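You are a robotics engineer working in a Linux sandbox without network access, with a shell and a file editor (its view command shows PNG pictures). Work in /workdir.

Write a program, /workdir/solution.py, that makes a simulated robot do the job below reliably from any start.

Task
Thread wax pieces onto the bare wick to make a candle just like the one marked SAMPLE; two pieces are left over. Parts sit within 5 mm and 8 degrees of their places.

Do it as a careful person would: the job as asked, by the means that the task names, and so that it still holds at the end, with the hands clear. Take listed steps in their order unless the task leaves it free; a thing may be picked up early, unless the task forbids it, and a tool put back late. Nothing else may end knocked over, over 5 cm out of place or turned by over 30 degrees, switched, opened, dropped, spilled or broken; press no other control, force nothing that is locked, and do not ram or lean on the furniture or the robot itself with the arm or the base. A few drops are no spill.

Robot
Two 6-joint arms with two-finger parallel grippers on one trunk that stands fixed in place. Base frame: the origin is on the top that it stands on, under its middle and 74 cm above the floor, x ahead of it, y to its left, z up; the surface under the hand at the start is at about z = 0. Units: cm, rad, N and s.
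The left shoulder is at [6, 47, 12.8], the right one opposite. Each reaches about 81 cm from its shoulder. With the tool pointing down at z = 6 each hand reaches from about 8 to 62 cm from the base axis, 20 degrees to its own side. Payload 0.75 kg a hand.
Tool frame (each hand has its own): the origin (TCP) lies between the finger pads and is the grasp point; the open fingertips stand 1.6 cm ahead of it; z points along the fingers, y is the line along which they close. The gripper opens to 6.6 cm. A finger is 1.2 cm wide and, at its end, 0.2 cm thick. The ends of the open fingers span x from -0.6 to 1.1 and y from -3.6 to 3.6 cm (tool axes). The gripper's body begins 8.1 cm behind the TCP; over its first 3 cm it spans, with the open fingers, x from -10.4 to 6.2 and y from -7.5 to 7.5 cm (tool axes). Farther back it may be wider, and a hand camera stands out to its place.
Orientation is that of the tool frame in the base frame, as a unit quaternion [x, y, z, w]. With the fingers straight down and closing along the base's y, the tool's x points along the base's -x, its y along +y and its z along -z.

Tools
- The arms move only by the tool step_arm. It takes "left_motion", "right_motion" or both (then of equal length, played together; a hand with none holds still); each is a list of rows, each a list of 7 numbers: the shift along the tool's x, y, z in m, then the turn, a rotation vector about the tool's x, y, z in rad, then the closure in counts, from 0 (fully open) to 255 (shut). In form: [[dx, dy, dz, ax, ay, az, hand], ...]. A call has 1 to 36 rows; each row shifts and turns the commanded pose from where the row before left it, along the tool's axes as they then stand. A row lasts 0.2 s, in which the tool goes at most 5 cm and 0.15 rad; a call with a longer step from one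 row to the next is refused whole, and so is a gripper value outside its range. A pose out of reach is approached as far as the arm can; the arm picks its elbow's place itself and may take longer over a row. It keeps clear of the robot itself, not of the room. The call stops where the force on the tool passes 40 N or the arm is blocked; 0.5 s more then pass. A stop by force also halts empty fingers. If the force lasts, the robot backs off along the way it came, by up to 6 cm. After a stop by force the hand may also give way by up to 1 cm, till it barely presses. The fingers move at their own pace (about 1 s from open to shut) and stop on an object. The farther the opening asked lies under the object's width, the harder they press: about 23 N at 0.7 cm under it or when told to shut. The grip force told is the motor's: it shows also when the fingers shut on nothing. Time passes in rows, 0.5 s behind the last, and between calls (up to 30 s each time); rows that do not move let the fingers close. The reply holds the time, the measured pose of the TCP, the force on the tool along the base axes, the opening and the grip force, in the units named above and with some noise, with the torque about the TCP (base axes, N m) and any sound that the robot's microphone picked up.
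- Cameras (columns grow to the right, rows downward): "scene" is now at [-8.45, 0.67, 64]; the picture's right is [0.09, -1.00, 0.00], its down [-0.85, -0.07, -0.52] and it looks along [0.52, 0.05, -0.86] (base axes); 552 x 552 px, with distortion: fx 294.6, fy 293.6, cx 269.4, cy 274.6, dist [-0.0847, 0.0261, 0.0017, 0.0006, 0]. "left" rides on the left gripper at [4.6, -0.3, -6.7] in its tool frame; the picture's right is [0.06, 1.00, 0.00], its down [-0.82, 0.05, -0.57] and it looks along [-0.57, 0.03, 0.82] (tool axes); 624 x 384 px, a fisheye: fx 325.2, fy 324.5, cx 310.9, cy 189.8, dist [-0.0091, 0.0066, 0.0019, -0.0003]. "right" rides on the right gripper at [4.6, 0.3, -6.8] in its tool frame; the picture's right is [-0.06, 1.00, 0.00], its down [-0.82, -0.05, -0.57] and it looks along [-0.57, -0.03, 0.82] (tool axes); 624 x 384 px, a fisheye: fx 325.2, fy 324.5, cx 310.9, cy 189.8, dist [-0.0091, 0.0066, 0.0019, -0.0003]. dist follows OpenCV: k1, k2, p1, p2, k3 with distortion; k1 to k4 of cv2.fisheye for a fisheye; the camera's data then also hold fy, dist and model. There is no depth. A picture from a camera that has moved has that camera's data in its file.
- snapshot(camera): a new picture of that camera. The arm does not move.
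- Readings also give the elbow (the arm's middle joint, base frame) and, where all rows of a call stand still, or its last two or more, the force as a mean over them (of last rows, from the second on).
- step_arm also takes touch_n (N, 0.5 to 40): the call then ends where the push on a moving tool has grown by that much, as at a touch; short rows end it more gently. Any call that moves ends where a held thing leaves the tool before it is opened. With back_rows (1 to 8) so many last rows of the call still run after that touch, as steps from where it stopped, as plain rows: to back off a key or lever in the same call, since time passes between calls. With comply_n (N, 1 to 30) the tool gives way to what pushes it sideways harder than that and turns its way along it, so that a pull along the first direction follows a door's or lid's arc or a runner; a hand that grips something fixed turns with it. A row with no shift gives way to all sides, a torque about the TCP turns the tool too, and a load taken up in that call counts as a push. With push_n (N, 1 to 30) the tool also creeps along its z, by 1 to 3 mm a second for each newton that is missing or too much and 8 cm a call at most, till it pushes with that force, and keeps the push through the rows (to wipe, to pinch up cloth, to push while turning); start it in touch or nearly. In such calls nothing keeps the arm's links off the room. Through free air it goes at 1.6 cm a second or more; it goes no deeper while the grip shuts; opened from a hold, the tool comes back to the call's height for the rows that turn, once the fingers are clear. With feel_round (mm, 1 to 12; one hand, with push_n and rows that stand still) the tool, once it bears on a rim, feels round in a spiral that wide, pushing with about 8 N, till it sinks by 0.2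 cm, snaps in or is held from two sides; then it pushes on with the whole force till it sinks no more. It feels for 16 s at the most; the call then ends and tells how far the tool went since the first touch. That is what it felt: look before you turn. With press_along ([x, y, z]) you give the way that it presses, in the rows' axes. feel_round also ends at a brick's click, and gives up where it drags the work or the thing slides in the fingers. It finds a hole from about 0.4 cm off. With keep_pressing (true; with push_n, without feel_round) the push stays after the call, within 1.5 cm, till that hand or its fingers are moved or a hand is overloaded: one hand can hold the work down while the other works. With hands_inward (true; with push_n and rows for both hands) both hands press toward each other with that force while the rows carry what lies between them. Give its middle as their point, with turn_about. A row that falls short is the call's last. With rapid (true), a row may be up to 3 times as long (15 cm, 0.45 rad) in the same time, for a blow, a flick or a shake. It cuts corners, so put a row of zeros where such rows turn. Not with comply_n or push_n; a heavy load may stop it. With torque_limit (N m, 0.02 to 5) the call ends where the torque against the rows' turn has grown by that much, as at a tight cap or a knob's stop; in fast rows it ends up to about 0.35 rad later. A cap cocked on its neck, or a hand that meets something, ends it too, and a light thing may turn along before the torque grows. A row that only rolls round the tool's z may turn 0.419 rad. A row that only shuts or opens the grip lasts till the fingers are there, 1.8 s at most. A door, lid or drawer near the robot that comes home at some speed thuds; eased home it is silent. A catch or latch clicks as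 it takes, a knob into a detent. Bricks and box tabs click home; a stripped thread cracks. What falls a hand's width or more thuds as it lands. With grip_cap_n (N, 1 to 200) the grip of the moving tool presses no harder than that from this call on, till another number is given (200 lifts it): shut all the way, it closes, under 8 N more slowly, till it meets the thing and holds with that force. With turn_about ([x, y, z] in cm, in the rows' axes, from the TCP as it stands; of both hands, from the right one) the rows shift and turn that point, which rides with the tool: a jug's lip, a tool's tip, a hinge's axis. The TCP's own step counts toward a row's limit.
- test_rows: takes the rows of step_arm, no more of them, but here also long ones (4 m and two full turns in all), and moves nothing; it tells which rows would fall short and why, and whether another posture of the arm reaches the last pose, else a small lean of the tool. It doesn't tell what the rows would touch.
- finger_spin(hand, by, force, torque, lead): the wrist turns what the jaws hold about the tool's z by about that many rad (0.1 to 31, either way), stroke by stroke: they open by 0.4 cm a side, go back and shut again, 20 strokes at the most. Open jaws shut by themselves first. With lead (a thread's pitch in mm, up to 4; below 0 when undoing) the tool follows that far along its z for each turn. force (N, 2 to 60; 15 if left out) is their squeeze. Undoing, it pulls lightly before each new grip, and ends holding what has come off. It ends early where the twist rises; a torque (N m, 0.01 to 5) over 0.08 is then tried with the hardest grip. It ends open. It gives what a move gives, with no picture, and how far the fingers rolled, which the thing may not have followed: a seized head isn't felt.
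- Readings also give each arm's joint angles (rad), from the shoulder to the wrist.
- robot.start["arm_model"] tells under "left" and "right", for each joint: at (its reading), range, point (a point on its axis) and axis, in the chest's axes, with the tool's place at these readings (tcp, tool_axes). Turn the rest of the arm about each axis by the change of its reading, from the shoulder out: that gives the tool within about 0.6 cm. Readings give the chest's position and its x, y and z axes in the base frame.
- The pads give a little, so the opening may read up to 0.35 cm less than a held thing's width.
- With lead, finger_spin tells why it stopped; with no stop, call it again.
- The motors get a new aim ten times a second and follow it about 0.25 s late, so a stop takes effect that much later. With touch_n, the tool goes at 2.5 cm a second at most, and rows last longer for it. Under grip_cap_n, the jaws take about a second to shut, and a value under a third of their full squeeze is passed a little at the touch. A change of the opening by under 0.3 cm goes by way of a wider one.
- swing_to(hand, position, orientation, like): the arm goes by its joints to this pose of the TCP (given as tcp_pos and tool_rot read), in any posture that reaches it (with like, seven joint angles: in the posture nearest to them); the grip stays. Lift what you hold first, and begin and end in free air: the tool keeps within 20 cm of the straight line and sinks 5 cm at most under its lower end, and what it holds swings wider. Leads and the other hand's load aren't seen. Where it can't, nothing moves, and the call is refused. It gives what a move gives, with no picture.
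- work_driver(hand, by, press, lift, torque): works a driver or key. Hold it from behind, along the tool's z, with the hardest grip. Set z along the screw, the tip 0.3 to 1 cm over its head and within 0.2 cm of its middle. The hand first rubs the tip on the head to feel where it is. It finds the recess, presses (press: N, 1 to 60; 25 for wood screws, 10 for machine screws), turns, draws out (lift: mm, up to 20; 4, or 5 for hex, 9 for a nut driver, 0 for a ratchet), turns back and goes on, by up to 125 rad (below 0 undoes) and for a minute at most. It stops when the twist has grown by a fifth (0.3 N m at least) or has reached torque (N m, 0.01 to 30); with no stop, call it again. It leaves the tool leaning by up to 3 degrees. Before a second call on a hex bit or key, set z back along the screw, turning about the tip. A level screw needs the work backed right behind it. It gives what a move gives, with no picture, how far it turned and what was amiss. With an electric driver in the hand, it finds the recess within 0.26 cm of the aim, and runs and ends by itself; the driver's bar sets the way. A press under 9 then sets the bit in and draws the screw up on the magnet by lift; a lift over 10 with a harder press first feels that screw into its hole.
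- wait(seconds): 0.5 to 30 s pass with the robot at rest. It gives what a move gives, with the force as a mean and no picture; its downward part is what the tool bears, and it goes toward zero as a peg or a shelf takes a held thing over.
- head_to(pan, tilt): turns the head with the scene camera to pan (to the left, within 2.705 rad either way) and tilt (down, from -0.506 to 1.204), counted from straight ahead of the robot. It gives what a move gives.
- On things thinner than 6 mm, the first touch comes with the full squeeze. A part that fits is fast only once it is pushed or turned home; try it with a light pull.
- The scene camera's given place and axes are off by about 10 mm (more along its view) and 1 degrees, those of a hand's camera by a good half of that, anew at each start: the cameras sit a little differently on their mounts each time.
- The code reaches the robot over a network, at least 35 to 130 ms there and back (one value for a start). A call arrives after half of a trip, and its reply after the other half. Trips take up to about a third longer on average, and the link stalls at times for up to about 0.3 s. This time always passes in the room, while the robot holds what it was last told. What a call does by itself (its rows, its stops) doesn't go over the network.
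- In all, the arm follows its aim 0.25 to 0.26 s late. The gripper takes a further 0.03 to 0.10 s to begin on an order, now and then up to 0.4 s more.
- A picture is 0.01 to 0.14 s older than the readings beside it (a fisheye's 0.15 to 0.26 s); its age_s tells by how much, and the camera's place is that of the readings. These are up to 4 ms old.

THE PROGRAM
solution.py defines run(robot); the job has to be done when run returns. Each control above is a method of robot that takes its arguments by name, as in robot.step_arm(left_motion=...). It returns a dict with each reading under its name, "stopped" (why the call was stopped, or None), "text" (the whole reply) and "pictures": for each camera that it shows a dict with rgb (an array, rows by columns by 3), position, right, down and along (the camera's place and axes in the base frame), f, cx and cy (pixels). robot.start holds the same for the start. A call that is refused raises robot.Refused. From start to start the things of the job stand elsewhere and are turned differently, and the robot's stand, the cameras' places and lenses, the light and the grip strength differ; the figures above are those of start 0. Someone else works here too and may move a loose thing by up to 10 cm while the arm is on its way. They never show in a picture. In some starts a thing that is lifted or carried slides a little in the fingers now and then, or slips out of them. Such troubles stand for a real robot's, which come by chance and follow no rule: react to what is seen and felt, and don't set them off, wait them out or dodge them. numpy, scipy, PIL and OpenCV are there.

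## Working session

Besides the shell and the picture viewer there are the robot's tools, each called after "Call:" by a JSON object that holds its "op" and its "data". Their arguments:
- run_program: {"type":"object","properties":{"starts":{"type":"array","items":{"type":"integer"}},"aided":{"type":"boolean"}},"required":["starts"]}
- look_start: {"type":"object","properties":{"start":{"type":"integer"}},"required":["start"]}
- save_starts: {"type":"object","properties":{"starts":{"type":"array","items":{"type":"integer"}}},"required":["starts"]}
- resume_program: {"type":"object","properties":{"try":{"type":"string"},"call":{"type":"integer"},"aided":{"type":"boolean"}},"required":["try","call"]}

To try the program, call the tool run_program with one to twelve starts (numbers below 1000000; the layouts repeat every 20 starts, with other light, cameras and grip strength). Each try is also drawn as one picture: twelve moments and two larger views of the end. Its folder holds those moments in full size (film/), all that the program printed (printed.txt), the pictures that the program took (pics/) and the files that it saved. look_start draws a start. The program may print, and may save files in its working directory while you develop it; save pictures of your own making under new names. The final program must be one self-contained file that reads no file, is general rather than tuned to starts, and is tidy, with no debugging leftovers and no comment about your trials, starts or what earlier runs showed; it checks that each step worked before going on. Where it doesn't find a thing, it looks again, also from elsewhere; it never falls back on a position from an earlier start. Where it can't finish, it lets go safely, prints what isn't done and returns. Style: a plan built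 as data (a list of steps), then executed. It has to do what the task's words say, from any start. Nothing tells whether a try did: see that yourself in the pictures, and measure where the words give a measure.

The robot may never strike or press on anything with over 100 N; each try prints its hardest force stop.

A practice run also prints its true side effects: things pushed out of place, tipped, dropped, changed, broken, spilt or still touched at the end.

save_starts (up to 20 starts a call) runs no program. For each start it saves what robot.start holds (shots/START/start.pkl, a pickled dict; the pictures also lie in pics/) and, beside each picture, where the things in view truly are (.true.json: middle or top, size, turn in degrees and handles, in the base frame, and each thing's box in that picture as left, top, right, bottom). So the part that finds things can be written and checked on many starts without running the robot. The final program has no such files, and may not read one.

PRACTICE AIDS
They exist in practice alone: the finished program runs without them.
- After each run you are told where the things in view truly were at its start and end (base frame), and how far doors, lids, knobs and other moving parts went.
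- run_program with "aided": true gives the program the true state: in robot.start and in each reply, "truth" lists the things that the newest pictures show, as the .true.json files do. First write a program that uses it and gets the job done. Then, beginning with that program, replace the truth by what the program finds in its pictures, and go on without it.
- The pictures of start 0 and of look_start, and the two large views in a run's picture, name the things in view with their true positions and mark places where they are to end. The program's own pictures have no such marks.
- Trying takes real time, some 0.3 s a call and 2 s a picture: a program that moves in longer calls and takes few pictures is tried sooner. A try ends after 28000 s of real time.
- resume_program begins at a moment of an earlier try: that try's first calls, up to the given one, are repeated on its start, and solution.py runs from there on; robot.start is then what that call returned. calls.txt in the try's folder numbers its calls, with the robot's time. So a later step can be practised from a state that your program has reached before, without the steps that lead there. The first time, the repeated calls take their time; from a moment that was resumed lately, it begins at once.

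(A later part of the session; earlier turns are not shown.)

```bash
cd /workdir; cat src/50_job.py
```

```text
# ------------------------------------------------------------------ the job

LEAN = np.radians(25)    # the fingers lean forward, so that the wick passes in front of the gripper's body
TRAVEL_HEIGHT = 26.0
HOVER = 2.8              # from the grasp up to where the open fingers clear the piece
# How far over a piece's underside the fingertips' lowest corner is set.
TIP_RISE = {"disc": 0.2, "small disc": 0.2, "bead": 0.45, "cone": 0.12}
# The trunk: its foot as upright cylinders (x, y, radius, top), its mast as spheres.
FOOT = [(0, 0, 5.4, 5), (0, 0, 4.8, 7.5), (0, 0, 3.9, 13)]
MAST = np.linspace([0, 0, 13, 2.6], [-12, 0, 60, 3.0], 20)


def forward_of(heading):
    return np.array([np.cos(heading), np.sin(heading), 0.0])


def board_round(picture, centre):
    """For every tenth degree round a piece, how much of a board shows where a fingertip would come down."""
    ways = np.array([forward_of(angle) for angle in np.radians(np.arange(0, 360, 10))])
    points = centre + np.array([3.2, 3.7, 4.2])[:, None, None] * ways
    return picture.sample(picture.likeness("board"), picture.pixel(picture.to_camera(points))).max(axis=0)


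@dataclass
class Spot:
    """What is known of a loose piece."""
    centre: np.ndarray
    axis: np.ndarray
    board: np.ndarray


@dataclass(frozen=True)
class Grasp:
    """A way to take a piece."""
    piece: Piece
    hand: Hand
    heading: float
    lean: float

    def pose(self, spot, back=0.0, up=0.0):
        """The fingertips on both sides of the piece, just over its underside; or so far back and up from there."""
        shape, level, forward = self.piece.shape, turn_between(UP, spot.axis), forward_of(self.heading)
        rot = level @ tool_down(self.heading, self.lean)
        corner = spot.centre + level @ ((TIP_RISE[shape.name] - shape.height / 2) * UP - 0.15 * forward)
        return corner - rot @ [0.9, 0, 1.6] - back * forward + up * UP, rot

    def look_pose(self, spot, up):
        """A pose over the grasp from which the hand's camera has the piece in the middle of its view."""
        return self.pose(spot, up * np.tan(self.lean + np.radians(15)) - 1, up)


@dataclass
class Offset:
    """How a held piece stands to the wick, in the base frame."""
    aside: np.ndarray    # from the wick to the mouth of the hole
    gap: float           # from the wick's tip up to the piece's underside


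class Workshop:
    """The robot at its table: what it knows, and the steps it can take."""

    def __init__(self, robot):
        self.robot = robot
        self.hands = [Hand(robot, side) for side in ("left", "right")]
        self.scene_cast = Picture(robot.start["pictures"]["scene"]).cast
        self.scene_error = np.zeros(3)
        self.dish = self.sample = None
        self.spots = {}
        self.wanted, self.layers = [], []
        self.grasp = self.held = self.tip = None
        self.failed_grasps = []

    def other(self, hand):
        return self.hands[hand is self.hands[0]]

    # ---- keeping clear

    def tall_things(self):
        things = list(FOOT)
        if self.dish is not None:
            things += [(*self.dish[:2], 0.3, DISH_LEVEL + WICK_TOP), (*self.dish[:2], DISC.radius, DISH_LEVEL + height_of(self.layers)),
                       (*self.sample[:2], DISC.radius, DISH_LEVEL + WICK_TOP)]
        return things

    def low_things(self, but):
        things = [(*spot.centre[:2], piece.shape.radius, piece.shape.height + BOARD_HEIGHT)
                  for piece, spot in self.spots.items() if piece != but]
        things += [(*hand.shoulder[:2], 10.5, 3) for hand in self.hands]
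        return things + [(*self.dish[:2], DISH.radius, DISH_LEVEL + height_of([])), (*self.sample[:2], DISH.radius + 1.5, 3)]

    def clearance(self, hand, path):
        """The least gap on a path to the tall things, the arms' bases and the other arm."""
        other = self.other(hand)
        others, things = np.vstack([other.spheres(other.aim_q), MAST]), self.tall_things()
        bases = [(*arm.shoulder[:2], 8, 16) for arm in self.hands]
        return min(min(gaps(spheres, things).min(), gaps(spheres[:len(HAND_SPHERES)], bases).min(), gap_between(spheres, others))
                   for spheres in (hand.spheres(q) for q in path))

    def rest_pose(self, hand):
        pos = np.array([32, np.sign(hand.shoulder[1]) * 42, 28.0])
        return pos, tool_down(hand.heading_to(pos), LEAN)

    def route(self, hand, pos, rot, height, detour=()):
        """Straight up to a height, across by the joints, and straight down to a pose; or None."""
        start, goal = hand.aim_pos, hand.solve(pos, rot)
        above = None if goal is None else hand.solve(np.r_[pos[:2], max(pos[2], height)], rot, goal)
        path = hand.straight(hand.aim_q, np.r_[start[:2], max(start[2], height)], hand.aim_rot, 3.0)
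        down = None if above is None else hand.straight(above, pos, rot, 3.0)
        if path is None or down is None:
            return None
        for q in (*detour, above):
            path += hand.joint_line(path[-1], q)
        return path + down

    def travel(self, hand, pos, rot):
        """Takes a hand to a pose by the first way that keeps well clear, or else by the clearest."""
        rest = [hand.solve(*self.rest_pose(hand))]
        ways = []
        for height, detour in ((TRAVEL_HEIGHT, ()), (21, ()), (32, ()), (TRAVEL_HEIGHT, rest), (21, rest)):
            path = self.route(hand, pos, rot, height, detour)
            if path is not None:
                ways.append((self.clearance(hand, path), path))
                if ways[-1][0] > min(3.5, self.clearance(hand, [path[0], path[-1]]) - 0.3):
                    break
        gap, path = max(ways, key=lambda way: way[0], default=(-1, None))
        note("  travel", hand.side, pos, "gap", gap, len(ways))  # DEV
        if path is None or gap < min(0.3, self.clearance(hand, [hand.aim_q]) - 0.3):
            raise Trouble(f"the {hand.side} arm has no clear way")
        hand.follow(path)

    def rest(self):
        for hand in sorted(self.hands, key=lambda hand: self.grasp is not None and hand is self.grasp.hand):
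            pos, rot = self.rest_pose(hand)
            if np.linalg.norm(hand.aim_pos - pos) > 1:
                self.travel(hand, pos, rot)

    # ---- looking

    def survey(self):
        """With the arms out of the way, finds the dishes and the loose pieces in the scene camera."""
        self.rest()
        picture = Picture(self.robot.snapshot(camera="scene")["pictures"]["scene"], self.scene_cast)
        picture.pos -= self.scene_error
        sample, dish = find_dishes(picture, self.layers, self.sample, self.dish)
        note("dishes", sample, dish)  # DEV
        if self.dish is None and (sample is None or dish is None):
            raise Trouble("the sample and the bare wick's dish are not both in view")
        self.sample = self.sample if sample is None else sample
        self.dish = self.dish if dish is None else dish
        hidden = hidden_by_candle(picture, self.sample, WICK_TOP) | hidden_by_candle(picture, self.dish, height_of(self.layers))
        found = find_pieces(picture, [piece for piece in PIECES if piece not in self.layers], hidden)
        self.spots = {piece: Spot(centre, UP, board_round(picture, centre)) for piece, centre in found.items()}
        note("survey", self.dish, self.sample, [f"{p} {s.centre[:2]}" for p, s in self.spots.items()])  # DEV

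    def post_of(self, hand, heading):
        """The pose from which a hand's camera sees the dish and the whole wick."""
        return np.r_[self.dish[:2], 29] - 14 * forward_of(heading), tool_down(heading, np.radians(18))

    def sight_dish(self, picture, within):
        like = picture.likeness("white", *(piece.colour for piece in self.layers))
        dish = sight(picture, like, DISH, Sighting(picture.to_camera(self.dish), UP @ picture.rot), within, 0.05)
        note("  dish", dish.support, dish.fill, picture.to_base(dish.centre), picture.rot @ dish.axis)  # DEV
        if dish.score < 0.35:
            raise Trouble("the wick's dish is not where it was")
        return dish

    def find_wick_dish(self):
        """Both hands look at the dish from near, which also tells how far off the scene camera is."""
        places = []
        for hand in self.hands:
            self.travel(hand, *self.post_of(hand, hand.heading_to(self.dish)))
            picture = hand.look()
            dish = self.sight_dish(picture, 7)
            hand.up = picture.rot @ dish.axis
            places.append(picture.to_base(dish.centre))
        error = (self.dish - np.mean(places, axis=0)) * [1, 1, 0]
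        self.scene_error += error
        self.dish, self.sample = self.dish - error, self.sample - error

    def read_candle(self, foot):
        """Reads a candle's pieces from several sides, until two views agree."""
        views = []
        for hand in self.hands:
            for swing in np.radians([0, 20, -20, 40, -40]):
                heading = hand.heading_to(foot) + swing
                pose = np.r_[foot[:2], 15.5] - 15.5 * forward_of(heading), tool_down(heading, np.radians(35))
                q = hand.solve(*pose)
                if q is not None:
                    cost = abs(swing) + np.linalg.norm(foot - hand.shoulder) / 20 - min(self.clearance(hand, [q]), 4)
                    views.append((cost, hand, pose))
        readings = []
        for _, hand, pose in sorted(views, key=lambda view: view[0])[:5]:
            if self.clearance(hand, [hand.solve(*pose)]) < 2:
                continue
            self.travel(hand, *pose)
            picture = hand.look()
            layers, plain = read_stack(picture, picture.to_camera(foot), UP @ picture.rot)
            note("  read", hand.side, [str(piece) for piece in layers], plain)  # DEV
            if plain > 0.35:
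                if layers in readings:
                    return layers
                readings.append(layers)
        raise Trouble("no two views of the candle agree")

    def read_sample(self):
        self.rest()
        self.wanted = self.read_candle(self.sample)

    # ---- picking

    def grasp_cost(self, grasp):
        """How awkward a grasp is; infinite where it cannot be done."""
        hand, spot = grasp.hand, self.spots[grasp.piece]
        poses = [grasp.pose(spot), grasp.pose(spot, 0, HOVER + RUN_UP), grasp.look_pose(spot, 4), grasp.look_pose(spot, 8),
                 grasp.pose(spot, 0, 19)]
        path = []
        for pose in poses:
            path.append(hand.solve(*pose, path[-1] if path else None))
            if path[-1] is None:
                return np.inf
        tall = self.clearance(hand, path)
        if tall < 0.3:
            return np.inf
        low = min(gaps(hand.spheres(q)[:len(HAND_SPHERES)], self.low_things(grasp.piece)).min() for q in path[:3])
        swing = np.arccos(np.cos(grasp.heading - hand.heading_to(spot.centre)))
        sides = (int(round(np.degrees(grasp.heading) / 10)) + np.array([[8, 9, 10], [26, 27, 28]])) % 36
        sideways_slope = poses[0][1][2, 1]
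        tried = sum((old.piece, old.hand) == (grasp.piece, hand) and np.cos(grasp.heading - old.heading) > 0.9
                    for old in self.failed_grasps)
        return (swing + 4 * (grasp.lean - LEAN) + np.linalg.norm(spot.centre - hand.shoulder) / 25
                + max(4 - tall, 0) ** 2 / 3 + 3 * max(1 - low, 0) ** 2 + 1.5 * spot.board[sides].max(axis=1).sum()
                + 60 * max(abs(sideways_slope) - 0.06, 0) ** 2 + 10 * max(0.5 - path[0][4], 0) + 2 * tried)

    def choose_grasp(self, piece, present=None):
        """The easiest grasp; the present one is kept where it is nearly as good."""
        centre = self.spots[piece].centre
        costs = {grasp: self.grasp_cost(grasp) for grasp in (
            Grasp(piece, hand, hand.heading_to(centre) + swing, LEAN + more) for hand in self.hands
            for swing in np.radians(np.arange(-135, 136, 15)) for more in np.radians([0, 10, 20]))}
        if present is not None:
            costs[present] = self.grasp_cost(present) - 1
        grasp = min(costs, key=costs.get)
        note("  grasp choice", grasp.hand.side, "cost", costs[grasp], "swing", np.degrees(grasp.heading - grasp.hand.heading_to(centre)), "lean", np.degrees(grasp.lean))  # DEV
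        if costs[grasp] == np.inf:
            raise Trouble(f"no hand gets at the {piece}")
        return grasp

    def sight_piece(self, hand, piece, within):
        """Looks at a loose piece from near and notes where it is."""
        picture, spot = hand.look(), self.spots[piece]
        like = picture.likeness(piece.colour)
        guess = Sighting(picture.to_camera(spot.centre), spot.axis @ picture.rot)
        seen = sight(picture, like, piece.shape, guess, within, 0.3, tipped(UP @ picture.rot, 25, 5))
        centre = picture.to_base(seen.centre)
        note("  piece", seen.support, seen.fill, seen.hole, centre, picture.rot @ seen.axis)  # DEV
        if seen.score < 0.35 or not -0.8 < centre[2] < 4.5:
            raise Trouble(f"the {piece} is not where it was")
        spot.centre, spot.axis = centre, picture.rot @ seen.axis
        return picture

    def reach_for(self, piece):
        """Brings the open fingers to both sides of a piece."""
        if piece not in self.spots:
            raise Trouble(f"the {piece} is not in view")
        spot = self.spots[piece]
        self.grasp = grasp = self.choose_grasp(piece)
        self.travel(grasp.hand, *grasp.look_pose(spot, 8))
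        self.sight_piece(grasp.hand, piece, 5)
        better = self.choose_grasp(piece, grasp)
        if better != grasp:
            if better.hand is not grasp.hand:
                self.rest()
            self.grasp = grasp = better
            self.travel(grasp.hand, *grasp.look_pose(spot, 8))
            self.sight_piece(grasp.hand, piece, 5)
        hand, forward = grasp.hand, forward_of(grasp.heading)
        hand.go_straight(*grasp.look_pose(spot, 4))
        self.sight_piece(hand, piece, 2.5)
        hand.lag = None
        for _ in range(4):
            hand.come_down_to(*grasp.pose(spot, 0, HOVER), 0.2)
            hand.slide((grasp.pose(spot)[0] - hand.pos)[2] * UP, 0.7)
            self.sight_piece(hand, piece, 1.5)
            miss = hand.pos - grasp.pose(spot)[0]
            note("  miss", miss @ forward, miss @ hand.rot[:, 1], miss[2])  # DEV
            if abs(miss @ forward) < 0.35 and abs(miss @ hand.rot[:, 1]) < 0.45 and -0.3 < miss[2] < 0.25:
                return
            hand.slide(HOVER * UP)
        raise Trouble(f"the fingers do not get round the {piece}")

    def sight_held(self, piece):
        """Looks at the piece in the fingers and notes how it sits there."""
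        hand = self.grasp.hand
        if abs(hand.width - 2 * piece.shape.radius + 0.15) > 0.6:
            raise Trouble(f"the {piece} is not in the fingers")
        picture = hand.look()
        guess = hand.from_tool(*self.held)
        seen = sight(picture, picture.likeness(piece.colour), piece.shape, guess, 1.5, 0.3, tipped(guess.axis, 25, 4))
        note("  held", seen.support, seen.fill, seen.hole, *hand.to_tool(seen), hand.width)  # DEV
        if seen.score < 0.25:
            raise Trouble(f"the {piece} does not show between the fingers")
        self.held = hand.to_tool(seen)
        return picture, seen

    def take(self, piece):
        hand, spot = self.grasp.hand, self.spots[piece]
        self.held = (spot.centre - hand.pos) @ hand.rot * [1, 0, 1], spot.axis @ hand.rot
        hand.set_width(0)
        hand.slide(4 * UP, 1.0)
        self.sight_held(piece)
        del self.spots[piece]

    # ---- threading

    def choose_post(self, observer):
        """Where the free hand watches from: across the holder's own line of sight, and clear of everything."""
        posts = []
        for swing in np.radians(np.arange(-60, 61, 10)):
            heading = observer.heading_to(self.dish) + swing
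            q = observer.solve(*self.post_of(observer, heading))
            if q is not None:
                across = abs(np.sin(heading - self.grasp.hand.heading_to(self.dish)))
                posts.append((abs(swing) - 4 * min(across, 0.85) - min(self.clearance(observer, [q]), 4), heading))
        return self.post_of(observer, min(posts)[1])

    def measure(self, piece):
        """The held piece's offset from the wick, each camera telling the part across its own view."""
        holder, shape = self.grasp.hand, piece.shape
        low, high = height_of(self.layers) + 0.3, WICK_TOP - 0.2
        own, held = self.sight_held(piece)
        mouth = own.to_base(held.centre - held.axis * shape.height / 2)
        own_normal, own_plain = find_wick(own, own.to_camera(self.tip - WICK_TOP * holder.up), holder.up @ own.rot,
                                          low, high, 2.2, silhouette(own, shape, held))
        own_normal = own.rot @ own_normal
        tip = self.tip - own_normal * (own_normal @ (self.tip - own.pos))

        side = self.other(holder).look()
        dish = self.sight_dish(side, 4)
        side_tip = dish.centre + WICK_TOP * dish.axis
        guess = Sighting(side_tip + (own.to_base(held.centre) - tip) @ side.rot,
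                         unit(dish.axis + (own.rot @ held.axis - holder.up) @ side.rot))
        seen = sight(side, side.likeness(piece.colour), shape, guess, 2.5, 0.02, depth_doubt=0.03)
        side_normal, side_plain = find_wick(side, dish.centre, dish.axis, low, high, 1.0, silhouette(side, shape, seen))
        side_mouth = seen.centre - seen.axis * shape.height / 2

        aside = np.linalg.solve([side.rot @ side_normal, own_normal, UP], [side_normal @ side_mouth, own_normal @ (mouth - own.pos), 0])
        rough, ray = side.rot @ (side_mouth - side_tip), side.rot @ side_mouth
        gap = rough[2] + ray[2] * (aside - rough)[:2] @ ray[:2] / (ray[:2] @ ray[:2])
        note("  measure", seen.support, seen.fill, seen.hole, "wick", side_plain, own_plain, "rough", rough, "aside", aside[:2], "gap", gap, "tilt", np.degrees(side_normal @ seen.axis), np.degrees(own_normal @ own.rot @ held.axis), np.degrees(side_normal @ dish.axis), "tip", mouth - aside - gap * UP)  # DEV
        if seen.score < 0.2:
            raise Trouble(f"the watching camera does not find the {piece}")
        if min(side_plain, own_plain) < 0.25:
            raise Trouble("the wick does not show under the piece")
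        self.tip = mouth - aside - gap * UP
        return Offset(aside, float(gap))

    def level_pose(self, piece, mouth):
        """The pose that holds the piece level with the lower mouth of its hole at that point."""
        hand, (centre, axis) = self.grasp.hand, self.held
        rot = tool_down(hand.heading_to(self.dish), LEAN)
        rot = turn_between(rot @ axis, hand.up) @ rot
        return mouth - rot @ (centre - axis * piece.shape.height / 2), rot

    def carry(self, piece):
        """Holds the piece level over the wick, with the other hand watching."""
        observer = self.other(self.grasp.hand)
        self.tip = self.dish + WICK_TOP * UP
        self.travel(self.grasp.hand, *self.level_pose(piece, self.tip + 3 * UP))
        self.travel(observer, *self.choose_post(observer))

    def align(self, piece, aim=np.zeros(3)):
        """Brings the hole just over the wick's tip."""
        hand = self.grasp.hand
        hand.lag = None
        for attempt in range(10):
            offset = self.measure(piece)
            offset.aside = offset.aside - aim  # DEV
            level = degrees_between(hand.rot @ self.held[1], hand.up) < 4
            if attempt and level and np.linalg.norm(offset.aside) < 0.14 + 0.01 * attempt and offset.gap < 1.1:
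                return offset
            pos, rot = self.level_pose(piece, self.tip + 0.7 * UP)
            pos = pos + aim  # DEV
            if not attempt:
                hand.come_down_to(pos + 1.2 * UP, rot, 0, 1)
            hand.come_down_to(pos, rot, 0.12, 3)
        raise Trouble(f"the {piece} does not come to rest over the wick")

    def headroom(self):
        """How far the wick may stand over the held piece's middle before its tip nears the hand."""
        centre, axis = self.held
        lengths = np.arange(0, WICK_TOP, 0.1)
        tips = centre + lengths[:, None] * axis
        near = (np.linalg.norm(tips[:, None] - HAND_SPHERES[:, :3], axis=2) - HAND_SPHERES[:, 3])[:, len(FINGER_SPHERES):].min(axis=1) < 0.2
        return lengths[np.argmax(near)] if near.any() else WICK_TOP

    def thread(self, piece):
        """Sets the piece on the wick and lowers it to the stack."""
        hand = self.grasp.hand
        offset = self.align(piece)
        hand.slide(-(offset.gap + 1.0) * UP, 0.4)
        offset = self.measure(piece)
        depth = min(WICK_TOP - height_of(self.layers) - 0.3, self.headroom() + piece.shape.height / 2)
        hand.slide(-max(depth + offset.gap, 0) * UP, 1.0)
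        self.sight_held(piece)

    def let_go(self, piece):
        hand = self.grasp.hand
        hand.set_width(OPEN_WIDTH)
        hand.slide((TRAVEL_HEIGHT - hand.aim_pos[2]) * UP, 2.5)
        picture = self.other(hand).look()
        dish = self.sight_dish(picture, 4)
        guess = Sighting(dish.centre + (height_of(self.layers) + piece.shape.height / 2) * dish.axis, dish.axis)
        seen = sight(picture, picture.likeness(piece.colour), replace(piece.shape, holed=False), guess, 2, 0.05)
        note("  top", seen.support, seen.fill, picture.rot @ (seen.centre - guess.centre))  # DEV
        self.layers.append(piece)
```

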